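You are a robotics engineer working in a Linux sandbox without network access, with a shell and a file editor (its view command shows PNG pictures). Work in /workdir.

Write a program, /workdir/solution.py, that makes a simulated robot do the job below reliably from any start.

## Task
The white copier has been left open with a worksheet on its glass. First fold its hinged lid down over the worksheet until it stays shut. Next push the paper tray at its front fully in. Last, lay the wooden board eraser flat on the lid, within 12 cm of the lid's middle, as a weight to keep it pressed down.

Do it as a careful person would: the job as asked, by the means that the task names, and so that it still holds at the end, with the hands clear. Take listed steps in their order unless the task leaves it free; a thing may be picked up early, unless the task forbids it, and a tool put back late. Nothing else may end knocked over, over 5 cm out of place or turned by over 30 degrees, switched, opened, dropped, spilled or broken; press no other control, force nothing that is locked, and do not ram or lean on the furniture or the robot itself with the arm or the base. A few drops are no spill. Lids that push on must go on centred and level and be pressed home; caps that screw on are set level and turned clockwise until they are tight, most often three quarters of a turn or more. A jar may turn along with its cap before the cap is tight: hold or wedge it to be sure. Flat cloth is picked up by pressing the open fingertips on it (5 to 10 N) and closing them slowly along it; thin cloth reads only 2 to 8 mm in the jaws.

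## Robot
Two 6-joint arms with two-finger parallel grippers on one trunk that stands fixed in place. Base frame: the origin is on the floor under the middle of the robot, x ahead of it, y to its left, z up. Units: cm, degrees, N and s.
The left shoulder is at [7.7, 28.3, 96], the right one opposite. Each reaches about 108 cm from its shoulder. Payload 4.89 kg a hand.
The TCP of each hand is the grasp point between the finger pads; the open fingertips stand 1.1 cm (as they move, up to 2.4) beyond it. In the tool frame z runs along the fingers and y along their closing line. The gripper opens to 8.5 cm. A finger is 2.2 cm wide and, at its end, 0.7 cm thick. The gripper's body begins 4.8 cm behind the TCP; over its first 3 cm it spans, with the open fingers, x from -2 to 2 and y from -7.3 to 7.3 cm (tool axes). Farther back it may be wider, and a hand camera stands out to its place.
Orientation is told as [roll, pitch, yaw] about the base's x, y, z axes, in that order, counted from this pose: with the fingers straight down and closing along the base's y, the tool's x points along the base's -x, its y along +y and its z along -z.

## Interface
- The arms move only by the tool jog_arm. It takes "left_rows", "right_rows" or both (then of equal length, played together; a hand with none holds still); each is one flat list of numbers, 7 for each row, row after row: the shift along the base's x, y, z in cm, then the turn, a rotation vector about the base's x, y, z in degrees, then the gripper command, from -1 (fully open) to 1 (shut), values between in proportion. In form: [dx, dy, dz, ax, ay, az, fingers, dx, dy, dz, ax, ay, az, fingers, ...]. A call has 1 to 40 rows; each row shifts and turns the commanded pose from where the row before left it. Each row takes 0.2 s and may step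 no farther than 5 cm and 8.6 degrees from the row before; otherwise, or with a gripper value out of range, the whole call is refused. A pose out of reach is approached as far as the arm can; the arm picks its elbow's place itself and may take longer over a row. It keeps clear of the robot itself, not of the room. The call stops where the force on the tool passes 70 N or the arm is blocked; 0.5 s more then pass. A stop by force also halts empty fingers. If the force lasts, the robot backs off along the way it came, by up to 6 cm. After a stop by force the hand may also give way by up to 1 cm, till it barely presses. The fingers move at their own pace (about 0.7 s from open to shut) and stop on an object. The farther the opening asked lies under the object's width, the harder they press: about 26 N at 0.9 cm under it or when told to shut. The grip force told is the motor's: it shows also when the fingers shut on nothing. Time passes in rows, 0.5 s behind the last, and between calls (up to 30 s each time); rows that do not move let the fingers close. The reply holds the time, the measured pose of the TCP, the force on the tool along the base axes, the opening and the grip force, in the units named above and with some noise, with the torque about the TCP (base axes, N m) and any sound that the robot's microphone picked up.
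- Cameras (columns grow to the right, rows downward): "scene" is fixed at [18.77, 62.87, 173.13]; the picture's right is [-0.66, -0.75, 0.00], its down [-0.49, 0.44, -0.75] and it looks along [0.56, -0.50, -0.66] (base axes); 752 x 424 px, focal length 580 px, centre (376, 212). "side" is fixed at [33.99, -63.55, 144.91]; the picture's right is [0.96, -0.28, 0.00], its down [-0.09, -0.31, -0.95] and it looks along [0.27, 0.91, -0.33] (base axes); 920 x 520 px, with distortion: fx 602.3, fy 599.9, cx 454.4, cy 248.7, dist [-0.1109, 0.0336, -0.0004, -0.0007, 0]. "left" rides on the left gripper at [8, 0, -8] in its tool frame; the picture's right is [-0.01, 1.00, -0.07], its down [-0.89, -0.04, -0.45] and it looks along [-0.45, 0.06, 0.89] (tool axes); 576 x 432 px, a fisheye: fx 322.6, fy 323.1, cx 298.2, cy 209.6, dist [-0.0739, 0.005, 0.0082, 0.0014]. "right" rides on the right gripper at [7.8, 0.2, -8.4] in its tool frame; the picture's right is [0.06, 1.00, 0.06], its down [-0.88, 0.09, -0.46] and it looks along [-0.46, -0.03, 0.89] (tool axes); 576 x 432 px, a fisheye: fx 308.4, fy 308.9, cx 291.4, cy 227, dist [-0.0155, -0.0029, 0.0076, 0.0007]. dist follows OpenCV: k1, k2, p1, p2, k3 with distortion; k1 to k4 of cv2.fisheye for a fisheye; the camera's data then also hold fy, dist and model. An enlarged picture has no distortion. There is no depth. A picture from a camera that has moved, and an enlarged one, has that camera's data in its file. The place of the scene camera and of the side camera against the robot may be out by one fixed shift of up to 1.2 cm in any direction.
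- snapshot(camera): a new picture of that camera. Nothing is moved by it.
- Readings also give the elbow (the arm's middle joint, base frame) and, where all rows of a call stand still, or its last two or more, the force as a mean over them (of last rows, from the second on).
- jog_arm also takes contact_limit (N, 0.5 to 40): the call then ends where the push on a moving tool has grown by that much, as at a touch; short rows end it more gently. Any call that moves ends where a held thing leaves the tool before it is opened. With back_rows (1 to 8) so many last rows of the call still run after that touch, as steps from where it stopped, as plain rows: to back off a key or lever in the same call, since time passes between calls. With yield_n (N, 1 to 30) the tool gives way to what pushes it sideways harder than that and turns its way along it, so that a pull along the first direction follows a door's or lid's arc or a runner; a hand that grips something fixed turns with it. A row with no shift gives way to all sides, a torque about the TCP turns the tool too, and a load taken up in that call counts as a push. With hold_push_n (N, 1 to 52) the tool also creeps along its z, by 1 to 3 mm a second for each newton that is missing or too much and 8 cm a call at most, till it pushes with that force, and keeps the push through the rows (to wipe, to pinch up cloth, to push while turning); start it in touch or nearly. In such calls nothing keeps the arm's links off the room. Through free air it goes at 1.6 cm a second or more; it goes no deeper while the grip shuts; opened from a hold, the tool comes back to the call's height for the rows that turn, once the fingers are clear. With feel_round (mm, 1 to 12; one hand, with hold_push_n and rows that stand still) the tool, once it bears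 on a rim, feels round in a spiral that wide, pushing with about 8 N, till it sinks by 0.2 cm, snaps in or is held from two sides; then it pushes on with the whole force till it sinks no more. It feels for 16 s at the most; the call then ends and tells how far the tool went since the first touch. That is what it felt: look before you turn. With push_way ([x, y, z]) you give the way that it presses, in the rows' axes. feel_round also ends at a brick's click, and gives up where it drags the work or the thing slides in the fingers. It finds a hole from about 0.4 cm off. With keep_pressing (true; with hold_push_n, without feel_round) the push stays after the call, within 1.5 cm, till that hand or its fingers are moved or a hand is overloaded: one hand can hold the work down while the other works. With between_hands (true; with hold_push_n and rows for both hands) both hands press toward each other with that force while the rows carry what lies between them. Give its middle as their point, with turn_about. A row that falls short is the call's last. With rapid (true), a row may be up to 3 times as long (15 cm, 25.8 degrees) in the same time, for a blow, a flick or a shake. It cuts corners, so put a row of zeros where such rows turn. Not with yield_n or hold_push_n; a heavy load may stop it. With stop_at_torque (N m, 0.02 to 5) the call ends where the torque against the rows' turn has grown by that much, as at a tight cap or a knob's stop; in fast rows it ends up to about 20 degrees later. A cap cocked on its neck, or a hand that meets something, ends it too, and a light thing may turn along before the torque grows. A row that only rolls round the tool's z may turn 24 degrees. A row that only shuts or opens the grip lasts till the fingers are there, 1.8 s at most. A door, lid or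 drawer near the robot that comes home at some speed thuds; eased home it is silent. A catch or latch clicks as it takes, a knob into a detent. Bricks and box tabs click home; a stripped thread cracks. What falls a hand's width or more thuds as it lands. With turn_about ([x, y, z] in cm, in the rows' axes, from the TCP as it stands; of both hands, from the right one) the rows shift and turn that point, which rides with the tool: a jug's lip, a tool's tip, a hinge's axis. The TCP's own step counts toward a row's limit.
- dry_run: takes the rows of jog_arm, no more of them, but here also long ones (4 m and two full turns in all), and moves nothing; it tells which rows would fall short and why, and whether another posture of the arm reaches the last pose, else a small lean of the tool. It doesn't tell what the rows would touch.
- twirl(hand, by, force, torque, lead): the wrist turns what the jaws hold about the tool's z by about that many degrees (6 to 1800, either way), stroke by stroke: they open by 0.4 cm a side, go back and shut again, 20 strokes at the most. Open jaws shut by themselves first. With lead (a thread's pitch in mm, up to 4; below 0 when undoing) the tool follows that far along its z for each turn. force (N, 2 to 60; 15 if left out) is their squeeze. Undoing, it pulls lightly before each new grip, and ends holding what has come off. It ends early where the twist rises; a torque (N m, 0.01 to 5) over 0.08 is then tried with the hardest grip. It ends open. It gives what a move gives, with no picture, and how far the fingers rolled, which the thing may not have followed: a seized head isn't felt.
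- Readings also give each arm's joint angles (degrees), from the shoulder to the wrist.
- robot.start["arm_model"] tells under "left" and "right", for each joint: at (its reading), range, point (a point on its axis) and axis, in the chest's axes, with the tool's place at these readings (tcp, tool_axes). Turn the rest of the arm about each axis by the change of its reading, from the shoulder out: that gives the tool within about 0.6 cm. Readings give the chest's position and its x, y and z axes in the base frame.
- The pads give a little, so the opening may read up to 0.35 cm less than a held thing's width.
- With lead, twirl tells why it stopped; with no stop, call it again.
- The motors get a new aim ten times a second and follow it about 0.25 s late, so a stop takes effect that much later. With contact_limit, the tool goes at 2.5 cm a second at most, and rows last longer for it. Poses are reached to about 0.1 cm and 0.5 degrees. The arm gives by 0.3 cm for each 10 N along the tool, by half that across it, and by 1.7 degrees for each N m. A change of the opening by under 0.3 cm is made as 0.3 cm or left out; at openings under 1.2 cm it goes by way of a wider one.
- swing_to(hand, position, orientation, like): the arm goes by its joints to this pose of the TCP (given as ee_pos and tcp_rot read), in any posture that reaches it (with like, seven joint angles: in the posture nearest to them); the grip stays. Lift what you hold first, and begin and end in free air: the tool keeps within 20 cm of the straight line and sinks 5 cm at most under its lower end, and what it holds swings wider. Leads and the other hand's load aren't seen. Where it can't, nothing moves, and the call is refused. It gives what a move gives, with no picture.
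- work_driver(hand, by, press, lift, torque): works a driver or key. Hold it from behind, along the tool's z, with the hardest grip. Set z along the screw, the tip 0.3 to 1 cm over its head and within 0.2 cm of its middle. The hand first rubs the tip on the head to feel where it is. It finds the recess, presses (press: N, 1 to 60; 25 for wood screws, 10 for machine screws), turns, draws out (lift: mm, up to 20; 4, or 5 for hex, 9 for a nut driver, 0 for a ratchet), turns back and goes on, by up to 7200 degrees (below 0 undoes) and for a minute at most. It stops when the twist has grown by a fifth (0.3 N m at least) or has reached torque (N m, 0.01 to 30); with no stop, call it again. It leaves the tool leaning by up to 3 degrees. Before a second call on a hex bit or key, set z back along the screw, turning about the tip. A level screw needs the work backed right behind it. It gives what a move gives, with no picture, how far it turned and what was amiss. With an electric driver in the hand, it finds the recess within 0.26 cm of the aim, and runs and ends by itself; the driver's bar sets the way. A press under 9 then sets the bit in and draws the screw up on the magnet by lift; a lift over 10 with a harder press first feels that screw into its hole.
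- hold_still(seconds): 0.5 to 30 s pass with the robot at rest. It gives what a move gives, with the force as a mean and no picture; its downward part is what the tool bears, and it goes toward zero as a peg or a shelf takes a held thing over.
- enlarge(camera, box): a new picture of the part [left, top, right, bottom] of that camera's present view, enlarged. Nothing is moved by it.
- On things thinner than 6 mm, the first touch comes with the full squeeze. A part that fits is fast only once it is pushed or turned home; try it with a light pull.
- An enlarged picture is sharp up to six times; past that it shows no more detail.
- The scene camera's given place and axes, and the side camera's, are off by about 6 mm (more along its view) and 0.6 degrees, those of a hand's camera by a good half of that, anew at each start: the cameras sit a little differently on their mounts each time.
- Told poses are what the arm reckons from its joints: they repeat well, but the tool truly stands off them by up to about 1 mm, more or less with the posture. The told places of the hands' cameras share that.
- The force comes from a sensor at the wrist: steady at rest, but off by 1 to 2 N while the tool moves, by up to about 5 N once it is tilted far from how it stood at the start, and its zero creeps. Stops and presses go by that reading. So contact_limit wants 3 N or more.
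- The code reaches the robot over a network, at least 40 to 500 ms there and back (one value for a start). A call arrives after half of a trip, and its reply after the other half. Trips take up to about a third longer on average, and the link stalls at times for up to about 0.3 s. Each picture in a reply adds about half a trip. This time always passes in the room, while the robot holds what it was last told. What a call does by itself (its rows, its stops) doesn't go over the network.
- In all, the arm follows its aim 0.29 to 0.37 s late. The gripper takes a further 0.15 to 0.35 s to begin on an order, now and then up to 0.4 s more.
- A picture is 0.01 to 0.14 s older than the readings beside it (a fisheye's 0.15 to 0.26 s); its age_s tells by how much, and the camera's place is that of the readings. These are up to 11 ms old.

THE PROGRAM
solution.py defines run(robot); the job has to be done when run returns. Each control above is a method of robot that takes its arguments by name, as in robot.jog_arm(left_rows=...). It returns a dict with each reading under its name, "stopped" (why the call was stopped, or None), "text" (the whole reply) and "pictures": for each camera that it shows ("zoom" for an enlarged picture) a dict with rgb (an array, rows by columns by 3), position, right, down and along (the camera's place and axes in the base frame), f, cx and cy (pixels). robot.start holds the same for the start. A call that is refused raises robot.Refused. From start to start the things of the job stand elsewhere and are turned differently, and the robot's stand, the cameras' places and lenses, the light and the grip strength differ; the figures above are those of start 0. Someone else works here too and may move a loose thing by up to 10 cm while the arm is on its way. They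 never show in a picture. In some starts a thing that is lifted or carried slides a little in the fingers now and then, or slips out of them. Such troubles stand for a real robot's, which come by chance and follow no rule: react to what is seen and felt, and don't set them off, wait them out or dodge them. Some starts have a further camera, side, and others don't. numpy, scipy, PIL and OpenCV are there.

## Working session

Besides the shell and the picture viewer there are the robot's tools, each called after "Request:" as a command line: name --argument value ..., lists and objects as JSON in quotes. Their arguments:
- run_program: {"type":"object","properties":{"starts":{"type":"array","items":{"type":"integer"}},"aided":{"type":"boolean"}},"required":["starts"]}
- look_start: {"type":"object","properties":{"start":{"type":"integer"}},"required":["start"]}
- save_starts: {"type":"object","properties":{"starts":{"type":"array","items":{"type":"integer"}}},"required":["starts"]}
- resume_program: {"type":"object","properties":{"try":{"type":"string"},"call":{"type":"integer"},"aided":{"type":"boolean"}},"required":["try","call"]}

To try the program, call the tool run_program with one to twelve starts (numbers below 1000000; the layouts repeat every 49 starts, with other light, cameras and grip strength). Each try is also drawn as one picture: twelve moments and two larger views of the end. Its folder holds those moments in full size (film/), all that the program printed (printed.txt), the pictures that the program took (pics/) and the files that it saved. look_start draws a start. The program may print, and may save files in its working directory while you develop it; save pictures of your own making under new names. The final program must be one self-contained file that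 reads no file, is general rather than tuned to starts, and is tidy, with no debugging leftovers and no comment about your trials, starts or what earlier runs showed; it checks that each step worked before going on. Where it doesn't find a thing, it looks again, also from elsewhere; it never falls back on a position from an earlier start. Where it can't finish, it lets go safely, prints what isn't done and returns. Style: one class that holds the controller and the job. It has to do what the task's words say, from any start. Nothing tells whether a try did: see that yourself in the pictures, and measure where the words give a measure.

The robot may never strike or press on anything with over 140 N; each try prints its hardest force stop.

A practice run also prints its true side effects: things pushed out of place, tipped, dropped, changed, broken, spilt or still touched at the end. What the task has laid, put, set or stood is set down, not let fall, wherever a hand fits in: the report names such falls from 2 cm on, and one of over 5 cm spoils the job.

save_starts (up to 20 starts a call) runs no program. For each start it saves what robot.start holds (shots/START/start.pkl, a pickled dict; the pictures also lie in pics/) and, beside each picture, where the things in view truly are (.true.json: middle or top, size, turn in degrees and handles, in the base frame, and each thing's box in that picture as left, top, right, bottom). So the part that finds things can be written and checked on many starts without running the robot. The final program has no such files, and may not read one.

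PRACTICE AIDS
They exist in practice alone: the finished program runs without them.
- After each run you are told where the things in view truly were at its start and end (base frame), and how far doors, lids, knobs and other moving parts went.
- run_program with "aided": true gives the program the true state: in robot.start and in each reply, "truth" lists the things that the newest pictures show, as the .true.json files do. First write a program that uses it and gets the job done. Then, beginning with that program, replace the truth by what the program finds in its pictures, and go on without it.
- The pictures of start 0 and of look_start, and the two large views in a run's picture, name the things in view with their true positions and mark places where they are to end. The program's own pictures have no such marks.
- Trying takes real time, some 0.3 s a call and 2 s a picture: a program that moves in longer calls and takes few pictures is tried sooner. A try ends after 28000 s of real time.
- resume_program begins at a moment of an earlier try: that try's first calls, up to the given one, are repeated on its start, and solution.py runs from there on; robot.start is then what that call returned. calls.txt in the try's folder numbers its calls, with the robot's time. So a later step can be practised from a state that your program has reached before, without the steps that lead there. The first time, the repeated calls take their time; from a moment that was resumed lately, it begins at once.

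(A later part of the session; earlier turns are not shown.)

```bash
cd /workdir && cat parts/00_head.py parts/10_camera.py parts/15_copier_sight.py
```

```text
"""Shut the copier's lid, push its paper tray in and lay the board eraser on the lid.

The copier is found in the pictures, and all planning is done in its own frame: the origin is on
the lid's hinge, x runs from the copier's front to its back, y to the left and z up (cm, degrees).
"""
import itertools
from types import SimpleNamespace

import cv2
import numpy as np
from scipy.ndimage import gaussian_filter1d, map_coordinates
from scipy.optimize import minimize
from scipy.spatial.transform import Rotation

X, Y, Z = np.eye(3)
HANDS = ("right", "left")
FINGERS_DOWN = np.diag([-1.0, 1.0, -1.0])

# The arms and their grippers.
UPPER_ARM, FOREARM, WRIST_ASIDE, WRIST_AHEAD, TOOL_LENGTH = 42.5, 39.2, 13.4, 10.0, 24.2
JOINTS_LOW = np.array([-160.0, -50.0, 16.0, -55.0, 35.0, -170.0])
JOINTS_HIGH = np.array([160.0, 105.0, 146.0, 260.0, 135.0, 170.0])
CM_PER_DEGREE = np.array([1.2, 1.2, 0.9, 0.45, 0.4, 0.15])
ARM_BALLS = 25  # so many balls outline an arm without its hand
WIDE_OPEN = 8.5
HALF_FINGER = 1.1
SHAFT_RADIUS = 1.3  # of the shut fingers, just behind their tips
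CLEARANCE, SLIDE_HOVER, CARRY_HEIGHT = 4.5, 3.0, 3.5
PUSH_DEPTH, PUSH_GAP, SLIDE_STEP = 0.7, 0.5, 0.35
DRAG_PRESS = 15.0
LEAST_ROOM = 0.45
SEAT_ERROR = np.array([0.3, 0.3, 0.5, 0.006, 0.006, 0.006])  # of a camera on its mount, in cm and radians

# The copier's build.
BODY = (-28.5, 0.9, -21.5, 21.5, -12.2, -2.45)  # boxes are: x from, to, y from, to, z from, to
LID = (-28.5, 0.0, -21.5, 13.5, -1.8, 0.0)
OUTPUT_SHELF = (-36.0, -28.0, -13.0, 13.0, -9.3, -8.6)
GLASS = (-23.95, -1.1, -19.45, 10.95, -2.3, -2.3)
COPY_KEY, KEY_RADIUS = np.array([-22.5, 17.2, -1.95]), 1.45
CORNER_RADIUS = 0.6
LID_PRESS_RADIUS = 26.3
LID_HALF_OPEN = 45.0
LID_MIDDLE = np.array([-14.4, -4.0, 0.0])
TRAY_HANDLE = np.array([-35.5, 0.0, -10.3])
SHELF_Z, SHELF_FRICTION = -12.2, 0.5
SHELF = (-27.0, 2.5, -33.7, 45.0, -14.0, SHELF_Z)
OPEN_CORNER = np.array([-23.0, -30.0])  # where a hand has most room on the shelf right of the copier
STRIP_SIGHT = np.array([-16.0, -23.5, -8.8])  # in view from wherever the shelf right of the copier is

# What stands round it.
COPIER_BOX = (-28.7, 1.0, -21.5, 21.5, -40.0, 0.0)
ROOM = np.array([
    (-29.5, 9.0, -33.7, 45.0, -200.0, -13.7),      # shelf, lowered to let the fingertips near
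    (-29.0, 9.0, 23.0, 200.0, -200.0, 6.0),        # things on the left
    (3.0, 90.0, -200.0, 200.0, -200.0, 200.0),     # back wall
    (-0.5, 9.0, -34.0, -25.0, -20.0, 4.5),         # plug
    (-1.5, 9.0, 42.0, 200.0, 14.0, 200.0),         # picture on the back wall
    (-57.5, 90.0, -200.0, -43.1, -200.0, 200.0),   # side wall
    (-42.3, -6.2, -60.0, -40.4, 26.4, 200.0),      # pictures on the side wall
    (-34.0, -15.0, -60.0, -34.5, -200.0, -12.5),   # bag
    (-74.0, 0.0, -200.0, -49.0, -200.0, 200.0),    # window bay
    (-92.0, 0.0, -200.0, -62.0, -200.0, 200.0),
    (-200.0, 0.0, -200.0, -80.0, -200.0, 200.0),
])
TRUNK = np.array([(-16.0, 19.0, -58.0, 58.0, 0.0, 82.0), (-16.0, -2.0, -6.0, 6.0, 0.0, 190.0)])

# The eraser: a wooden block on a felt pad.
ERASER = np.array([11.0, 4.6, 3.4])
WOOD, EDGE_RADIUS = (-5.5, 5.5, -2.3, 2.3, -0.5, 1.7), 0.5
WOOD_MIDDLE = np.mean(WOOD[4:]) * Z
FRICTION_RADIUS = 5.5  # how far from its middle the shelf rubs on it, on average
NARROW_GRIP = 4.2  # below this opening it is held by its top and its felt, as when it lay on its side
TIPPED = 55.0  # turned so far from its side, it settles on its felt
LYING = np.array([3, 3, 0.05, 0.002, 0.002, 0.6])  # how free its pose is as it lies, in cm and radians
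GRIPPED = np.array([0.25, 0.25, 0.12, 0.01, 0.01, 0.02])  # and as it sits between the fingers
SWELL = 0.05  # how much larger or smaller it may look all round


class CopierJob:
    """The controller of both arms and the job that they do."""

    def __init__(self, robot):
        self.robot = robot
        self.reading = robot.start
        self.origin, self.axes = np.zeros(3), np.eye(3)
        chest = np.array(robot.start["chest position"])
        self.base = {h: chest + robot.start["arm_model"][h]["point"][0] for h in HANDS}
        self.opening = {h: min(robot.start[h + "_opening"], WIDE_OPEN) for h in HANDS}
        self.asked = dict(self.opening)
        self.mount = {}
        for hand in HANDS:
            picture, (place, turn) = robot.start["pictures"][hand], self.pose(hand)
            self.mount[hand] = ((picture["position"] - place) @ turn, picture["along"] @ turn)
        self.camera_error = {name: np.zeros(6) for name in robot.start["pictures"]}
        self.known_seats, self.room = (0.0, 1.0), ROOM
        self.white = {name: np.full(3, 210.0) for name in self.camera_error}
        self.home = {h: self.joints(h) for h in HANDS}
        self.lid_angle, self.tray_out = LID_HALF_OPEN, 0.0
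        self.eraser = self.felt_height = None
        self.held, self.loose, self.views, self.surveyed = {}, [], [], set()
        self.working, self.slips, self.drag_proven = HANDS[0], 0, False
        self.random = np.random.default_rng(0)

    # ---------------------------------------------------------------- geometry

    @staticmethod
    def turn(axes, degrees):
        """Rotation matrices for turns about the named fixed axes, in their order."""
        return Rotation.from_euler(axes, degrees, degrees=True).as_matrix()

    @staticmethod
    def angle(one, two):
        """The angle between rotation matrices."""
        return np.degrees(Rotation.from_matrix(two @ np.swapaxes(one, -1, -2)).magnitude())

    @staticmethod
    def grid(*values):
        """All combinations of the values, one in each row."""
        return np.array(list(itertools.product(*values)), float)

    @staticmethod
    def box_distance(points, boxes):
        """The signed distance from each point to the nearest of the boxes."""
        x, y, z = np.moveaxis(points, -1, 0).astype(np.float32, order="C")
        nearest = np.full(x.shape, np.inf, np.float32)
        for x0, x1, y0, y1, z0, z1 in np.asarray(boxes, np.float32):
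            out = [np.maximum(lo - v, v - hi) for v, lo, hi in ((x, x0, x1), (y, y0, y1), (z, z0, z1))]
            inside = np.minimum(np.maximum(np.maximum(out[0], out[1]), out[2]), 0)
            nearest = np.minimum(nearest, np.sqrt(sum(np.maximum(o, 0) ** 2 for o in out)) + inside)
        return nearest.astype(float)

    @staticmethod
    def hidden(points, eyes, boxes):
        """Whether any of the boxes stands between each point and its eye."""
        way = eyes - points + 1e-9
        covered = np.zeros(way.shape[:-1], bool)
        for box in np.asarray(boxes):
            one, two = (box[::2] - points) / way, (box[1::2] - points) / way
            covered |= np.maximum(np.minimum(one, two).max(-1), 0) < np.minimum(np.maximum(one, two).min(-1), 1)
        return covered

    @staticmethod
    def outline(box, radius, eye, spacing):
        """Points on the outline of a box with rounded edges as the eye sees it, and the ways out there."""
        middle, half = np.mean(np.reshape(box, (3, 2)), 1), np.diff(box)[::2] / 2 - radius
        points, ways = [], []
        for axis, one, two in itertools.product(range(3), (-1, 1), (-1, 1)):
            run, sides = np.roll(X, axis), np.roll((0, one, two), axis)
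            marks = np.linspace(-half[axis], half[axis], 2 * int(2 * half[axis] / spacing) + 3)[1::2]
            edge = middle + sides * half + np.outer(marks, run)
            out = np.cross(edge - eye, run)
            out *= (np.sign(out @ sides) / np.linalg.norm(out, axis=1))[:, None]
            on_outline = (out * sides >= 0).all(1)
            points.append((edge + radius * out)[on_outline])
            ways.append(out[on_outline])
        return np.concatenate(points), np.concatenate(ways)

    @staticmethod
    def solve(rows, misses, spreads, prior_misses, prior_spreads):
        """The step that best explains the misses, with little heed of those that disagree with the rest."""
        step = np.zeros(len(prior_spreads))
        for tolerance in (8, 4, 2, 1, 1):
            weights = 1 / (spreads ** 2 + ((misses - rows @ step) / tolerance) ** 2) * spreads
            weighted = rows * weights[:, None] ** 2
            step = np.linalg.solve(weighted.T @ rows + np.diag(prior_spreads ** -2.0),
                                   weighted.T @ misses + prior_misses / prior_spreads ** 2)
        return step

    # ---------------------------------------------------------------- pictures

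    def look(self, camera):
        return self.view(camera, self.robot.snapshot(camera=camera)["pictures"][camera])

    def look_round(self):
        return [self.look(camera) for camera in self.camera_error]

    def view(self, camera, picture):
        """A picture, with the state of things as it was taken and a mask of what the robot leaves free."""
        view = dict(picture, camera=camera, lid_angle=self.lid_angle, colours=picture["rgb"].astype(np.float32))
        free = np.zeros(picture["rgb"].shape[:2], np.uint8)
        free[3:-3, 3:-3] = 1
        if camera in HANDS:
            rows, columns = np.indices(free.shape)
            free[np.hypot(columns - view["cx"], rows - view["cy"]) > 0.97 * view["f"]] = 0
        lens, axes = self.eye(view)
        for hand in HANDS:
            place, turn = self.pose(hand)
            centres, radii = self.bulk(hand, self.joints(hand))
            balls = self.finger_balls(self.opening[hand])
            centres = np.vstack([np.delete(centres[0], -2, 0), place + balls[:, :3] @ turn.T])
            radii = np.append(np.delete(radii, -2), balls[:, 3])
            distances = np.linalg.norm(centres - lens, axis=1)
            ahead = ((centres - lens) @ axes[2] > 0.4 * distances) & (distances > radii + 1)
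            sizes = view["f"] * radii[ahead] / np.sqrt(distances[ahead] ** 2 - radii[ahead] ** 2)
            for pixel, size in zip(self.project(view, centres[ahead]), sizes):
                cv2.circle(free, np.clip(pixel, -9999, 9999).astype(int).tolist(), int(size) + 2, 0, -1)
        return dict(view, free=free)

    def eye(self, view):
        """The camera's place and its axes (rows: right, down, along), corrected by what is known of its seat."""
        axes, error = np.array([view["right"], view["down"], view["along"]]), self.camera_error[view["camera"]]
        return ((view["position"] + error[:3] @ axes - self.origin) @ self.axes,
                Rotation.from_rotvec(-error[3:]).as_matrix() @ axes @ self.axes)

    def project(self, view, points):
        """Where points show in a picture, as column and row."""
        lens, axes = self.eye(view)
        x, y, z = np.moveaxis((points - lens) @ axes.T, -1, 0)
        if view.get("model") == "fisheye":
            radius = np.hypot(x, y) + 1e-9
            angle = np.minimum(np.arctan2(radius, z), 1.3)
            scale = angle * np.polyval([*view["dist"][::-1], 1], angle ** 2) / radius
            x, y = x * scale, y * scale
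        else:
            depth = np.maximum(z, 0.75 * np.hypot(x, y) + 1e-9)
            x, y = x / depth, y / depth
            k1, k2, p1, p2, k3 = view.get("dist", np.zeros(5))
            square = x * x + y * y
            scale = np.polyval([k3, k2, k1, 1], square) + 2 * (p1 * y + p2 * x)
            x, y = x * scale + p2 * square, y * scale + p1 * square
        return np.stack([view["f"] * x + view["cx"], view.get("fy", view["f"]) * y + view["cy"]], -1) - 0.5

    def sample(self, view, image, points):
        """The image's values where the points show, and which of them lie in the picture's free part."""
        pixels = np.moveaxis(self.project(view, points), -1, 0)[::-1]
        return map_coordinates(image, pixels, order=1), map_coordinates(view["free"], pixels, order=0) > 0

    def profiles(self, view, image, points, ways, reach):
        """Values across edges, four to a pixel; which edges are in free view; the size of a pixel there."""
        pixel = np.linalg.norm(points - self.eye(view)[0], axis=-1) / view["f"]
        marks = np.arange(-reach, reach + 0.1, 0.25)[:, None]
        values, free = self.sample(view, image, points[..., None, :] + marks * (pixel[..., None] * ways)[..., None, :])
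        return values, free.all(-1), pixel

    def edges(self, view, image, points, ways, reach):
        """How far out from each point the image falls off, whether it clearly does, and a pixel's size there."""
        values, free, pixel = self.profiles(view, image, points, ways, reach + 3)
        steepest = gaussian_filter1d(values, 3, order=1)[:, 12:-12].argmin(1)
        inside, outside = (values[np.arange(len(values)), steepest + offset] for offset in (0, 24))
        clear = free & (outside < 0.7 * inside - 12) & (steepest > 0) & (steepest < 8 * reach)
        return (steepest / 4 - reach) * pixel, clear, pixel

    # ---------------------------------------------------------------- seeing the copier

    def spot_copier(self, views):
        """Set the frame roughly, by the pattern of the open copier's top: dark glass, white deck, green key."""
        self.origin, self.axes = np.zeros(3), np.eye(3)
        yaws, patterns = np.arange(-90, 91, 4), []
        for yaw in yaws:
            spots = self.grid(range(-36, 37), range(-36, 37), [0]).reshape(73, 73, 3) @ self.turn("z", yaw) + LID_MIDDLE
            glass, deck = (self.box_distance(spots, [(*box[:4], -99, 99)]) for box in (GLASS, BODY))
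            key = np.linalg.norm((spots - COPY_KEY)[..., :2], axis=-1)
            parts = [(glass > 0.5) & (deck < 0) & (key > 2), (glass < 0) & ((glass > -1) | (spots[..., 0] > -6)),
                     (deck > 0.5) & (deck < 3) & (abs(spots[..., 0] + 18) < 10), key < 2, (key > 3) & (key < 4.5)]
            white, dark, beside, green, plain = (part / part.sum() for part in parts)
            patterns.append(np.dstack([white - 0.7 * dark - 0.3 * beside, 0.5 * (green - plain)]).astype(np.float32))
        images = []
        for view in views:
            colours = view["colours"] / np.percentile(view["colours"][::4, ::4], 90, axis=(0, 1))
            red, green, blue = np.moveaxis(colours, -1, 0)
            images.append((np.clip(2.5 * colours.min(-1) - 0.9, -0.5, 0.5),
                           np.clip(4 * (green - np.maximum(red, blue)) / (green + 0.2), 0, 1)))
        floor, found = self.grid(range(0, 170), range(-130, 131), [0]).reshape(170, -1, 3), []
        for height in np.arange(76, 108, 2):
            plane = np.zeros((*floor.shape[:2], 2), np.float32)
            for (view, pair), layer in itertools.product(zip(views, images), range(2)):
                plane[..., layer] += np.multiply(*self.sample(view, pair[layer], floor + height * Z))
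            for yaw, pattern in zip(yaws, patterns):
                _, score, _, (column, row) = cv2.minMaxLoc(cv2.matchTemplate(plane, pattern, cv2.TM_CCORR))
                found.append((score, yaw, floor[row + 36, column + 36] + (height - GLASS[5]) * Z))
        _, yaw, middle = max(found, key=lambda option: option[0])
        self.axes = self.turn("z", yaw)
        self.origin = middle - self.axes @ LID_MIDDLE

    def behind_lid(self, view, points):
        hinge = self.turn("y", view["lid_angle"])
        return self.hidden(points @ hinge, self.eye(view)[0] @ hinge, [LID])

    def copier_edges(self, view):
        """Points at which the copier's white gives way to something darker, and the ways across there."""
        lens = self.eye(view)[0]
        round_key = self.turn("z", np.arange(0, 360, 24)[:, None]) @ X
        points, ways = [COPY_KEY + KEY_RADIUS * round_key], [-round_key]
        if view["lid_angle"]:
            corners = self.grid(GLASS[:2], GLASS[2:4], GLASS[5:])[[0, 2, 3, 1]]
            for start, end in zip(corners, np.roll(corners, -1, 0)):
                points.append(np.linspace(start, end, 20)[1:-1])
                ways.append(np.tile(np.cross(Z, end - start), (18, 1)))
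        points, ways = np.concatenate(points), np.concatenate(ways)
        ways = np.cross(np.cross(Z, ways), lens - points)
        ways /= np.linalg.norm(ways, axis=1, keepdims=True)
        shown = ~self.behind_lid(view, points) & (lens[2] > 4)
        points, ways = points[shown], ways[shown]
        solids = {BODY} if view["lid_angle"] else {BODY, LID}
        for solid in solids:
            rim, out = self.outline(solid, CORNER_RADIUS, lens, 2.5 if view["lid_angle"] else 1.2)
            bare = ~self.hidden(2 * rim - lens, lens, [*solids - {solid}, OUTPUT_SHELF])
            bare &= (rim[:, 0] < -3) & (rim[:, 2] > SHELF_Z + 1) & (np.linalg.norm(rim - lens, axis=1) > 8)
            if view["lid_angle"]:
                bare &= ~self.behind_lid(view, rim)
            points, ways = np.vstack([points, rim[bare]]), np.vstack([ways, out[bare]])
        return points, ways

    def fit_copier(self, views=(), reaches=(6, 3)):
        """Adjust the frame and the cameras' seats to the copier's edges in all views kept so far.

        Returns the share of the expected edge points that are found where the fit has them.
        """
        self.views += views
        cameras = list(self.camera_error)
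        seats, doubt = self.known_seats
        spreads = np.concatenate([[3, 3, 3 if self.felt_height is None else 0.05, 0.1],
                                  *(doubt * SEAT_ERROR * (0.55 if camera in HANDS else 1.5) for camera in cameras)])
        for reach in reaches:
            rows, misses, pixels, expected = [], [], [], 20
            for view in self.views:
                (points, ways), (lens, axes) = self.copier_edges(view), self.eye(view)
                miss, clear, pixel = self.edges(view, view["colours"].min(-1), points, ways, reach)
                row = np.zeros((len(points), len(spreads)))
                row[:, :4] = np.column_stack([ways, np.cross(points, ways)[:, 2]])
                first = 4 + 6 * cameras.index(view["camera"])
                row[:, first:first + 6] = -np.hstack([ways @ axes.T, np.cross(points - lens, ways) @ axes.T])
                expected += self.sample(view, view["free"], points)[1].sum()
                rows.append(row[clear])
                misses.append(miss[clear])
                pixels.append(pixel[clear])
            rows, misses, pixels = map(np.concatenate, (rows, misses, pixels))
            lower = 0 if self.felt_height is None else self.origin[2] - self.felt_height
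            drift = np.concatenate(list(self.camera_error.values())) - seats
            step = self.solve(rows, misses, np.hypot(pixels, 0.12), -np.append([0, 0, lower, 0], drift), spreads)
            self.origin = self.origin + self.axes @ step[:3]
            self.axes = self.axes @ self.turn("z", np.degrees(step[3]))
            for camera, change in zip(cameras, step[4:].reshape(-1, 6)):
                self.camera_error[camera] += change
        return (abs(misses - rows @ step) < 1.5 * pixels + 0.1).sum() / expected

    def refit_copier(self, views):
        """Fit the frame to new views alone, for a copier that has given way. Returns how far back it went."""
        before, self.views = self.origin, []
        self.known_seats = np.concatenate(list(self.camera_error.values())), 0.3
        self.fit_copier(views, (20, 14, 10, 6, 3))
        slide = (self.origin - before) @ self.axes[:, 0]
        self.room = self.room - (slide, slide, 0, 0, 0, 0)
        return slide

    def balanced(self, view):
        """The picture's colours as shares of the copier's white, as this camera last saw it from above."""
        spots = self.grid(range(-26, 0, 3), range(-20, 21, 3), [-1])
        columns, rows = self.project(view, spots)[self.sample(view, view["free"], spots)[1]].T.astype(int)
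        if len(rows) > 20 and self.eye(view)[0][2] > 12:
            colours = view["colours"][rows, columns]
            pale = colours.min(1)
            self.white[view["camera"]] = np.maximum(colours[pale >= np.percentile(pale, 75)].mean(0), 30)
        return view["colours"] / self.white[view["camera"]]

    def see_lid(self, views):
        """The angle at which the lid's outline shows best, with nothing dark inside it."""
        angles = np.arange(0, 84, 1.5)
        scores, face = np.zeros(len(angles)), self.grid(range(-27, -4, 2), range(-20, 13, 3), [-1])
        for view in views:
            pale = self.balanced(view).min(-1)
            for index, hinge in enumerate(self.turn("y", angles[:, None])):
                rim, out = self.outline(LID, CORNER_RADIUS, self.eye(view)[0] @ hinge, 1.0)
                values, free, _ = self.profiles(view, pale, rim @ hinge.T, out @ hinge.T, 4.5)
                slopes = gaussian_filter1d(gaussian_filter1d(np.log(values + 0.1), 3, order=1), 1.5, axis=0)
                scores[index] += (np.tanh(abs(slopes[free & (rim[:, 0] < -10), 12:-12]).max(1) / 0.012) - 0.4).sum()
                values, free = self.sample(view, pale, face @ hinge.T)
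                scores[index] -= (free & (values < 0.3)).sum()
        return angles[scores.argmax()]

    def see_tray(self, views):
        """How far out the tray stands: as far as it is white along the way of its handle. None if that is hidden."""
        slides = np.arange(0, 25, 0.2)
        points = TRAY_HANDLE - self.grid(slides, range(-3, 4), [0]).reshape(len(slides), -1, 3)
        votes = np.zeros(len(slides))
        for view in views:
            colours, lens = self.balanced(view), self.eye(view)[0]
            values, free = self.sample(view, 2 * colours.min(-1) - colours.max(-1), points)
            free &= ~self.hidden(points, lens, np.array([BODY, OUTPUT_SHELF]) + (-0.5, 0.5) * 3)
            free &= ~self.behind_lid(view, points) & ((lens - points) @ (Z + 0.6 * X) > 0)
            votes += (np.clip(6 * (values - 0.45), -1, 1) * free).sum(1)
        front = np.cumsum(votes).argmax()
        return slides[front] if votes[front:front + 8].sum() < -15 else None
```

```bash
cd /workdir && cat parts/20_eraser_sight.py parts/30_arm.py
```

```text
    # ---------------------------------------------------------------- seeing the eraser

    def warmth(self, view):
        """An image in which wood is bright, and both the black shelf and the white copier are dark."""
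        if "warmth" not in view:
            red, _, blue = np.moveaxis(cv2.GaussianBlur(self.balanced(view), (0, 0), 0.6), -1, 0)
            view["warmth"] = 340 * (red - blue) / (red + 0.6)
        return view["warmth"]

    def spot_eraser(self, views, support, roll):
        """Likely poses of the eraser on the shelf or the lid, lying on its felt or rolled onto its side."""
        face = self.turn("x", roll)
        height = abs(face[2]) @ ERASER
        top = self.grid(np.arange(-38, 12, 0.4), np.arange(-44, 54, 0.4), [support[5] + height]).reshape(125, -1, 3)
        patch = self.grid(range(-19, 20), range(-19, 20), [0]).reshape(39, 39, 3) * 0.4
        plane, found = 0, []
        for view in views:
            lens = self.eye(view)[0]
            values, free = self.sample(view, self.warmth(view), top)
            behind = top + (top - lens) * (height + 0.1) / (lens[2] - top[..., 2:])
            free &= ~self.hidden(top, lens, [BODY, LID]) & (self.box_distance(behind, [support]) < 0)
            plane = plane + np.float32(np.clip(values / 60, 0, 1) - 0.5) * free
        for heading in self.turn("z", np.arange(0, 180, 5)[:, None]):
            beyond = self.box_distance(patch @ heading @ face + WOOD_MIDDLE, [WOOD])
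            pattern = np.float32(beyond < 0) - np.float32(0.6) * ((beyond > 0) & (beyond < 1.5))
            _, score, _, (column, row) = cv2.minMaxLoc(cv2.matchTemplate(plane, pattern, cv2.TM_CCORR))
            found.append((score, top[row + 19, column + 19] - height / 2 * Z, heading))
        _, middle, heading = max(found, key=lambda option: option[0])
        return [(middle + 1.3 * heading @ aside - axes @ WOOD_MIDDLE * (1, 1, 0), axes)
                for axes in (heading @ self.turn("x", way) for way in {roll, -roll}) for aside in (0 * X, X, -X, Y, -Y)]

    def wood_outline(self, eye):
        """The outline of the wood in the eraser's own frame; from the felt's side only a flank or an end shows."""
        box = np.reshape(WOOD, (3, 2))
        if eye[2] < WOOD[4]:
            axis = int(abs(eye[1]) > ERASER[1])
            box[axis] = np.sign(eye[axis]) * (box[axis, 1] - EDGE_RADIUS) + np.array([-EDGE_RADIUS, EDGE_RADIUS])
        return self.outline(box.ravel(), EDGE_RADIUS, eye, 0.5)

    def fit_eraser(self, views, eraser, spreads=LYING, reaches=(1.2, 0.8, 0.4, 0.2)):
        """Adjust a pose of the eraser to the outline of its wood.

        Returns the pose, how many points of the outline are shown, the share of them that agrees, a score,
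        and the backing: how many hold the pose in the direction in which it is least certain.
        """
        (middle, axes), moved = eraser, np.zeros(7)
        order = [0, 2, 1, 3, 5, 4] if self.on_side(axes) else list(range(6))
        for reach in reaches:
            rows, misses, pixels, expected = [], [], [], 0
            for view in views:
                lens = self.eye(view)[0]
                rim, out = self.wood_outline((lens - middle) @ axes)
                points, ways = middle + (rim + moved[6] * out) @ axes.T, out @ axes.T
                span = int(reach * view["f"] / np.linalg.norm(lens - middle)) + 2
                miss, clear, pixel = self.edges(view, self.warmth(view), points, ways, span)
                values, shown, _ = self.profiles(view, self.warmth(view), points, ways, span + 3)
                shown &= ~self.hidden(points + 0.3 * ways, lens, [BODY, LID])
                expected += (shown & (clear | (values[:, -1] < 40))).sum()
                rows.append(np.column_stack([out, np.cross(rim, out), np.ones(len(rim))])[clear & shown])
                misses.append(miss[clear & shown])
                pixels.append(pixel[clear & shown])
            rows, misses, pixels = map(np.concatenate, (rows, misses, pixels))
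            step = self.solve(rows, misses, np.hypot(pixels, 0.12), -moved, np.append(spreads[order], SWELL))
            middle, axes = middle + axes @ step[:3], axes @ Rotation.from_rotvec(step[3:6]).as_matrix()
            moved += step
        agreeing = rows[abs(misses - rows @ step) < pixels + 0.15][:, order[:2]]
        share = len(agreeing) / (expected + 2)
        return SimpleNamespace(pose=(middle, axes), shown=expected, share=share, score=share ** 2 * expected,
                               backing=np.linalg.eigvalsh(agreeing.T @ agreeing)[0])

    def see_eraser(self, views, from_afar=False, trusted=False):
        """Note where the views show the eraser. A trusted pose is kept unless they speak against it.

        Only views from afar show enough of it to tell that it has rolled onto its side.
        """
        guesses = [self.eraser] if self.eraser else []
        rolls = (0, 90) if from_afar or (self.eraser and self.on_side(self.eraser[1])) else (0,)
        for support, roll in itertools.product((SHELF, LID), rolls):
            guesses += self.spot_eraser(views, support, roll)
        fits = [self.fit_eraser(views, guess) for guess in guesses]
        for fit in fits:
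            if self.box_distance(self.eraser_points(fit.pose), [COPIER_BOX]).min() < -0.7:
                fit.score = 0.0
            elif self.on_side(fit.pose[1]):
                mirrored = fit.pose[0] + 2 * fit.pose[1] @ WOOD_MIDDLE, fit.pose[1] @ self.turn("x", 180)
                fit.pose = max(fit.pose, mirrored, key=lambda pose: self.felt_shown(views[-1], pose))
                fit.score *= 0.6 + 0.35 * self.felt_shown(views[-1], fit.pose)
        top = max(fit.score for fit in fits)
        sure = [fit for fit in fits if fit.share > 0.58 and fit.backing > 2.5 and fit.score > 0.8 * top]
        if sure:
            middle, axes = max(sure, key=lambda fit: fit.score).pose
            end_for_end = axes[:, 0] @ guesses[0][1][:, 0] < 0
            self.note_eraser((middle, axes @ self.turn("z", 180 * end_for_end)))
        elif not trusted or (fits[0].shown > 10 and fits[0].share < 0.4):
            self.note_eraser(None)

    def felt_shown(self, view, eraser):
        """The share of the felt's free edge that shows, for an eraser that lies on its side."""
        middle, axes = eraser
        points = middle + self.grid((-1.2, -2.2), range(-5, 6), [0])[:, [1, 2, 0]] @ axes.T + ERASER[1] / 2 * Z
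        values, free = self.sample(view, cv2.blur(self.balanced(view).mean(-1), (3, 3)), points.reshape(2, -1, 3))
        felt, beyond = values
        return np.mean(free.all(0) & (felt < 0.4) & ((felt > 1.3 * beyond) | (beyond > 0.5)))

    @staticmethod
    def on_side(axes):
        return abs(axes[2, 2]) < 0.7

    def eraser_points(self, eraser):
        """Points along the eraser's four long edges."""
        middle, axes = eraser
        return middle + (self.grid((-1, -0.5, 0, 0.5, 1), (-1, 1), (-1, 1)) * ERASER / 2) @ axes.T

    def note_eraser(self, eraser):
        """Remember where the eraser lies, so that the arms go round it."""
        self.eraser, self.loose = eraser, []
        if eraser is not None:
            half = abs(eraser[1]) @ ERASER / 2
            self.loose = [np.column_stack([eraser[0] - half, eraser[0] + half]).ravel()]

    def see_held(self, hand):
        """Check how the eraser sits in the fingers: it may have slid, or rolled onto another face as they shut."""
        views, (place, turn), (middle, axes) = [self.look(hand)], self.pose(hand), self.held[hand]
        faces = sorted(axes @ self.turn("x", [[0], [90], [180], [270]]), key=lambda face: face[2, 2])
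        faces = faces[1:3] if self.opening[hand] < NARROW_GRIP else faces[:1]
        fits = [self.fit_eraser(views, (place + turn @ middle, turn @ face), GRIPPED) for face in faces]
        middle, axes = max(fits, key=lambda fit: fit.score / (0.3 + abs((fit.pose[0] - place) @ turn[:, 1]))).pose
        self.held[hand] = (middle - place) @ turn, turn.T @ axes

    # ---------------------------------------------------------------- the arms' model

    def pose(self, hand):
        """The TCP's measured place and axes."""
        place = (np.array(self.reading[hand + "_ee_pos"]) - self.origin) @ self.axes
        return place, self.axes.T @ self.turn("xyz", self.reading[hand + "_tcp_rot"]) @ FINGERS_DOWN

    def joints(self, hand):
        return np.delete(np.array(self.reading[hand + "_joint angles"], float), 2)

    def forward(self, hand, joints):
        """For rows of joint angles: the TCP's places and axes, and balls that fill the arm."""
        side = 1 if hand == "right" else -1
        pan, lift, bend, nod, swing, roll = np.radians(np.atleast_2d(joints)).T[..., None]
        out = (np.cos(pan) * X + side * np.sin(pan) * Y) @ self.axes
        inward = side * np.cross(Z, out)
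        base = (self.base[hand] - self.origin) @ self.axes
        upper = UPPER_ARM * (np.sin(lift) * out + np.cos(lift) * Z)
        fore = FOREARM * (np.sin(lift + bend) * out + np.cos(lift + bend) * Z)
        ahead = np.cos(nod - lift - bend) * out + np.sin(nod - lift - bend) * Z
        z = np.cos(swing) * inward + side * np.sin(swing) * np.cross(inward, ahead)
        x = -np.cos(roll) * ahead - side * np.sin(roll) * np.cross(z, ahead)
        elbow, wrist = base + upper, base + upper + fore
        centre = wrist + WRIST_ASIDE * inward + WRIST_AHEAD * ahead
        balls = [(base + 13.8 * inward + t * upper, 7.0) for t in (0, 0.25, 0.5, 0.75, 1)]
        balls += [(elbow + 1.5 * inward + 0.06 * fore, 7.7)]
        balls += [(elbow + 0.7 * inward + t * fore, 5.0) for t in np.linspace(0.2, 0.9, 8)]
        balls += [(wrist - 1.7 * inward - 0.17 * fore, 5.0), (wrist - 0.3 * inward + 0.02 * fore, 5.2)]
        balls += [(wrist + t * inward, 5.2) for t in (5, 10, 14.5)]
        balls += [(centre - t * ahead, 5.2) for t in (5, -1)]
        balls += [(centre + t * z, radius) for t, radius in ((-1.5, 5.2), (3, 5.2), (8, 4.6), (11.5, 4.0))]
        return (centre + TOOL_LENGTH * z, np.stack([x, np.cross(z, x), z], -1),
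                np.stack([b[0] for b in balls], 1), np.array([b[1] for b in balls]))

    def inverse(self, hand, places, turns):
        """Joint angles (elbow up) for poses of the TCP, and which of them the arm can take."""
        side = 1 if hand == "right" else -1
        places = np.atleast_2d(places)
        turns = self.axes @ np.broadcast_to(turns, (len(places), 3, 3))
        x, z = turns[..., 0], turns[..., 2]
        centre = places @ self.axes.T + self.origin - self.base[hand] - TOOL_LENGTH * z
        aside = WRIST_ASIDE / np.hypot(centre[:, 0], centre[:, 1])
        pan = side * np.arctan2(centre[:, 1], centre[:, 0]) - np.arcsin(np.minimum(aside, 1))
        out = np.outer(np.cos(pan), X) + np.outer(side * np.sin(pan), Y)
        inward = side * np.cross(Z, out)
        ahead = side * np.cross(z, inward)
        ahead /= np.linalg.norm(ahead, axis=1, keepdims=True) + 1e-9
        wrist = centre - WRIST_AHEAD * ahead
        far, high = (wrist * out).sum(1), wrist[:, 2]
        cosine = (far ** 2 + high ** 2 - UPPER_ARM ** 2 - FOREARM ** 2) / (2 * UPPER_ARM * FOREARM)
        bend = np.arccos(np.clip(cosine, -1, 1))
        lift = np.arctan2(far, high) - np.arctan2(FOREARM * np.sin(bend), UPPER_ARM + FOREARM * np.cos(bend))
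        nod = lift + bend + np.arctan2(ahead[:, 2], (ahead * out).sum(1))
        swing = np.arccos(np.clip((z * inward).sum(1), -1, 1))
        roll = side * np.arctan2((np.cross(x, ahead) * z).sum(1), -(x * ahead).sum(1))
        joints = np.degrees(np.stack([pan, lift, bend, nod, swing, roll], 1))
        return joints, (aside < 0.6) & np.all((joints > JOINTS_LOW) & (joints < JOINTS_HIGH), 1)

    @staticmethod
    def finger_reach(opening):
        """How far the fingertips stand beyond the TCP."""
        return np.sqrt(5.75 ** 2 - (opening / 2 - 0.57) ** 2) - 3.3

    def linkage(self, opening):
        """Points (y, z in the tool frame) along the outer link of a finger."""
        swung = np.arccos((opening / 2 - 0.57) / 5.75) - 1.002
        knuckle = 3.06 + 3.18 * np.cos(swung), -8.35 + 3.18 * np.sin(swung)
        return np.linspace((opening / 2 + 2.55, self.finger_reach(opening) - 5.1), knuckle, 5)

    def finger_balls(self, opening):
        """Balls (x, y, z, radius in the tool frame) that amply cover the fingers and the palm in a picture."""
        half, tip, link = opening / 2, self.finger_reach(opening), self.linkage(opening)
        root = half + 0.75, tip - 4.45
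        spine = np.vstack([np.linspace((half + 0.35, tip - 0.3), root, 7), np.linspace(root, (1.3, -7.5), 7), link,
                           np.linspace((0, -7), link[-1], 5), np.linspace(root, link[2], 4)])
        fingers = [(x, side * y, z, 0.8) for y, z in spine for x in (-0.8, 0.1, 0.95) for side in (-1, 1)]
        palm = self.grid((-1.2, 0, 1.2), np.arange(-2, 2.1, 0.5), (-5.6, -6.6), [0.8])
        return np.vstack([fingers, palm])

    def hand_balls(self, hand, opening):
        """Balls (x, y, z, radius in the tool frame) that outline the gripper and what it holds."""
        half, tip = opening / 2, self.finger_reach(opening)
        quarter = [(HALF_FINGER, half + 0.75, tip, 0), (0.6, half + 1.0, tip - 1.3, 0.45),
                   (0.7, half + 1.1, tip - 3.3, 0.5), (1.1, half + 0.75, tip - 4.45, 0.6),
                   (0, 1.2, -6.6, 2.0), (0.8, 2.0, -8.8, 2.3)]
        quarter += [(0.85, y, z, 0.62) for y, z in self.linkage(opening)]
        balls = [(a * x, b * y, z, r) for x, y, z, r in quarter for a in (-1, 1) for b in (-1, 1)]
        lens, along = self.mount[hand]
        balls += [(*(lens - 1.9 * along), 2.1), (5.8, 0, -11.2, 1.3)]
        balls += [(-4.15, y, z, 1.3) for y in (-1.4, 1.4) for z in (-9.0, -11.6)]
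        if hand in self.held:
            balls += [(*point, 0) for point in self.eraser_points(self.held[hand])]
        return np.array(balls)

    def bulk(self, hand, joints):
        """A coarse set of balls for a whole arm with its hand."""
        place, turn, centres, radii = self.forward(hand, joints)
        ends = [place + turn @ point for point in ((0, 0, -4), self.mount[hand][0])]
        return np.concatenate([centres, np.stack(ends, 1)], 1), np.append(radii, (7.5, 3.5))

    def gaps(self, hand, joints, opening=None, other=None):
        """The free space round each ball of the arm; other is the other arm's bulk, if it counts."""
        place, turn, centres, radii = self.forward(hand, joints)
        balls = self.hand_balls(hand, self.opening[hand] if opening is None else opening)
        centres = np.concatenate([centres, place[:, None] + balls[:, :3] @ turn.transpose(0, 2, 1)], 1)
        tray = (TRAY_HANDLE[0] - self.tray_out, -28, -13, 13, SHELF_Z, -9.8)
        boxes = [COPIER_BOX, OUTPUT_SHELF, tray, *self.room, *([] if other is None else self.loose)]
        gaps = np.minimum(self.box_distance(centres, boxes),
                          self.box_distance(centres @ self.axes.T + self.origin, TRUNK))
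        if self.lid_angle:
            lid = np.add(LID, (-1.6, 0, 0, 0, -0.5, 0.5))
            gaps = np.minimum(gaps, self.box_distance(centres @ self.turn("y", self.lid_angle), [lid]))
        gaps -= np.append(radii, balls[:, 3])
        if other is None:
            return gaps
        (own, own_radii), (theirs, their_radii) = self.bulk(hand, joints), other
        flat = theirs.reshape(-1, 3)
        squares = (own ** 2).sum(-1)[..., None] + (flat ** 2).sum(-1) - 2 * own @ flat.T
        apart = (np.sqrt(np.maximum(squares, 0)) - np.tile(their_radii, len(theirs))).min(-1)
        return np.concatenate([gaps, apart - own_radii - 3.0], 1)

    def room_at(self, hand, places, turns, opening=None):
        """The least free space round the arm at each pose; far below zero where it can't reach."""
        joints, possible = self.inverse(hand, places, turns)
        room = np.full(len(joints), -99.0)
        if possible.any():
            room[possible] = self.gaps(hand, joints[possible], opening).min(1)
        return room
```

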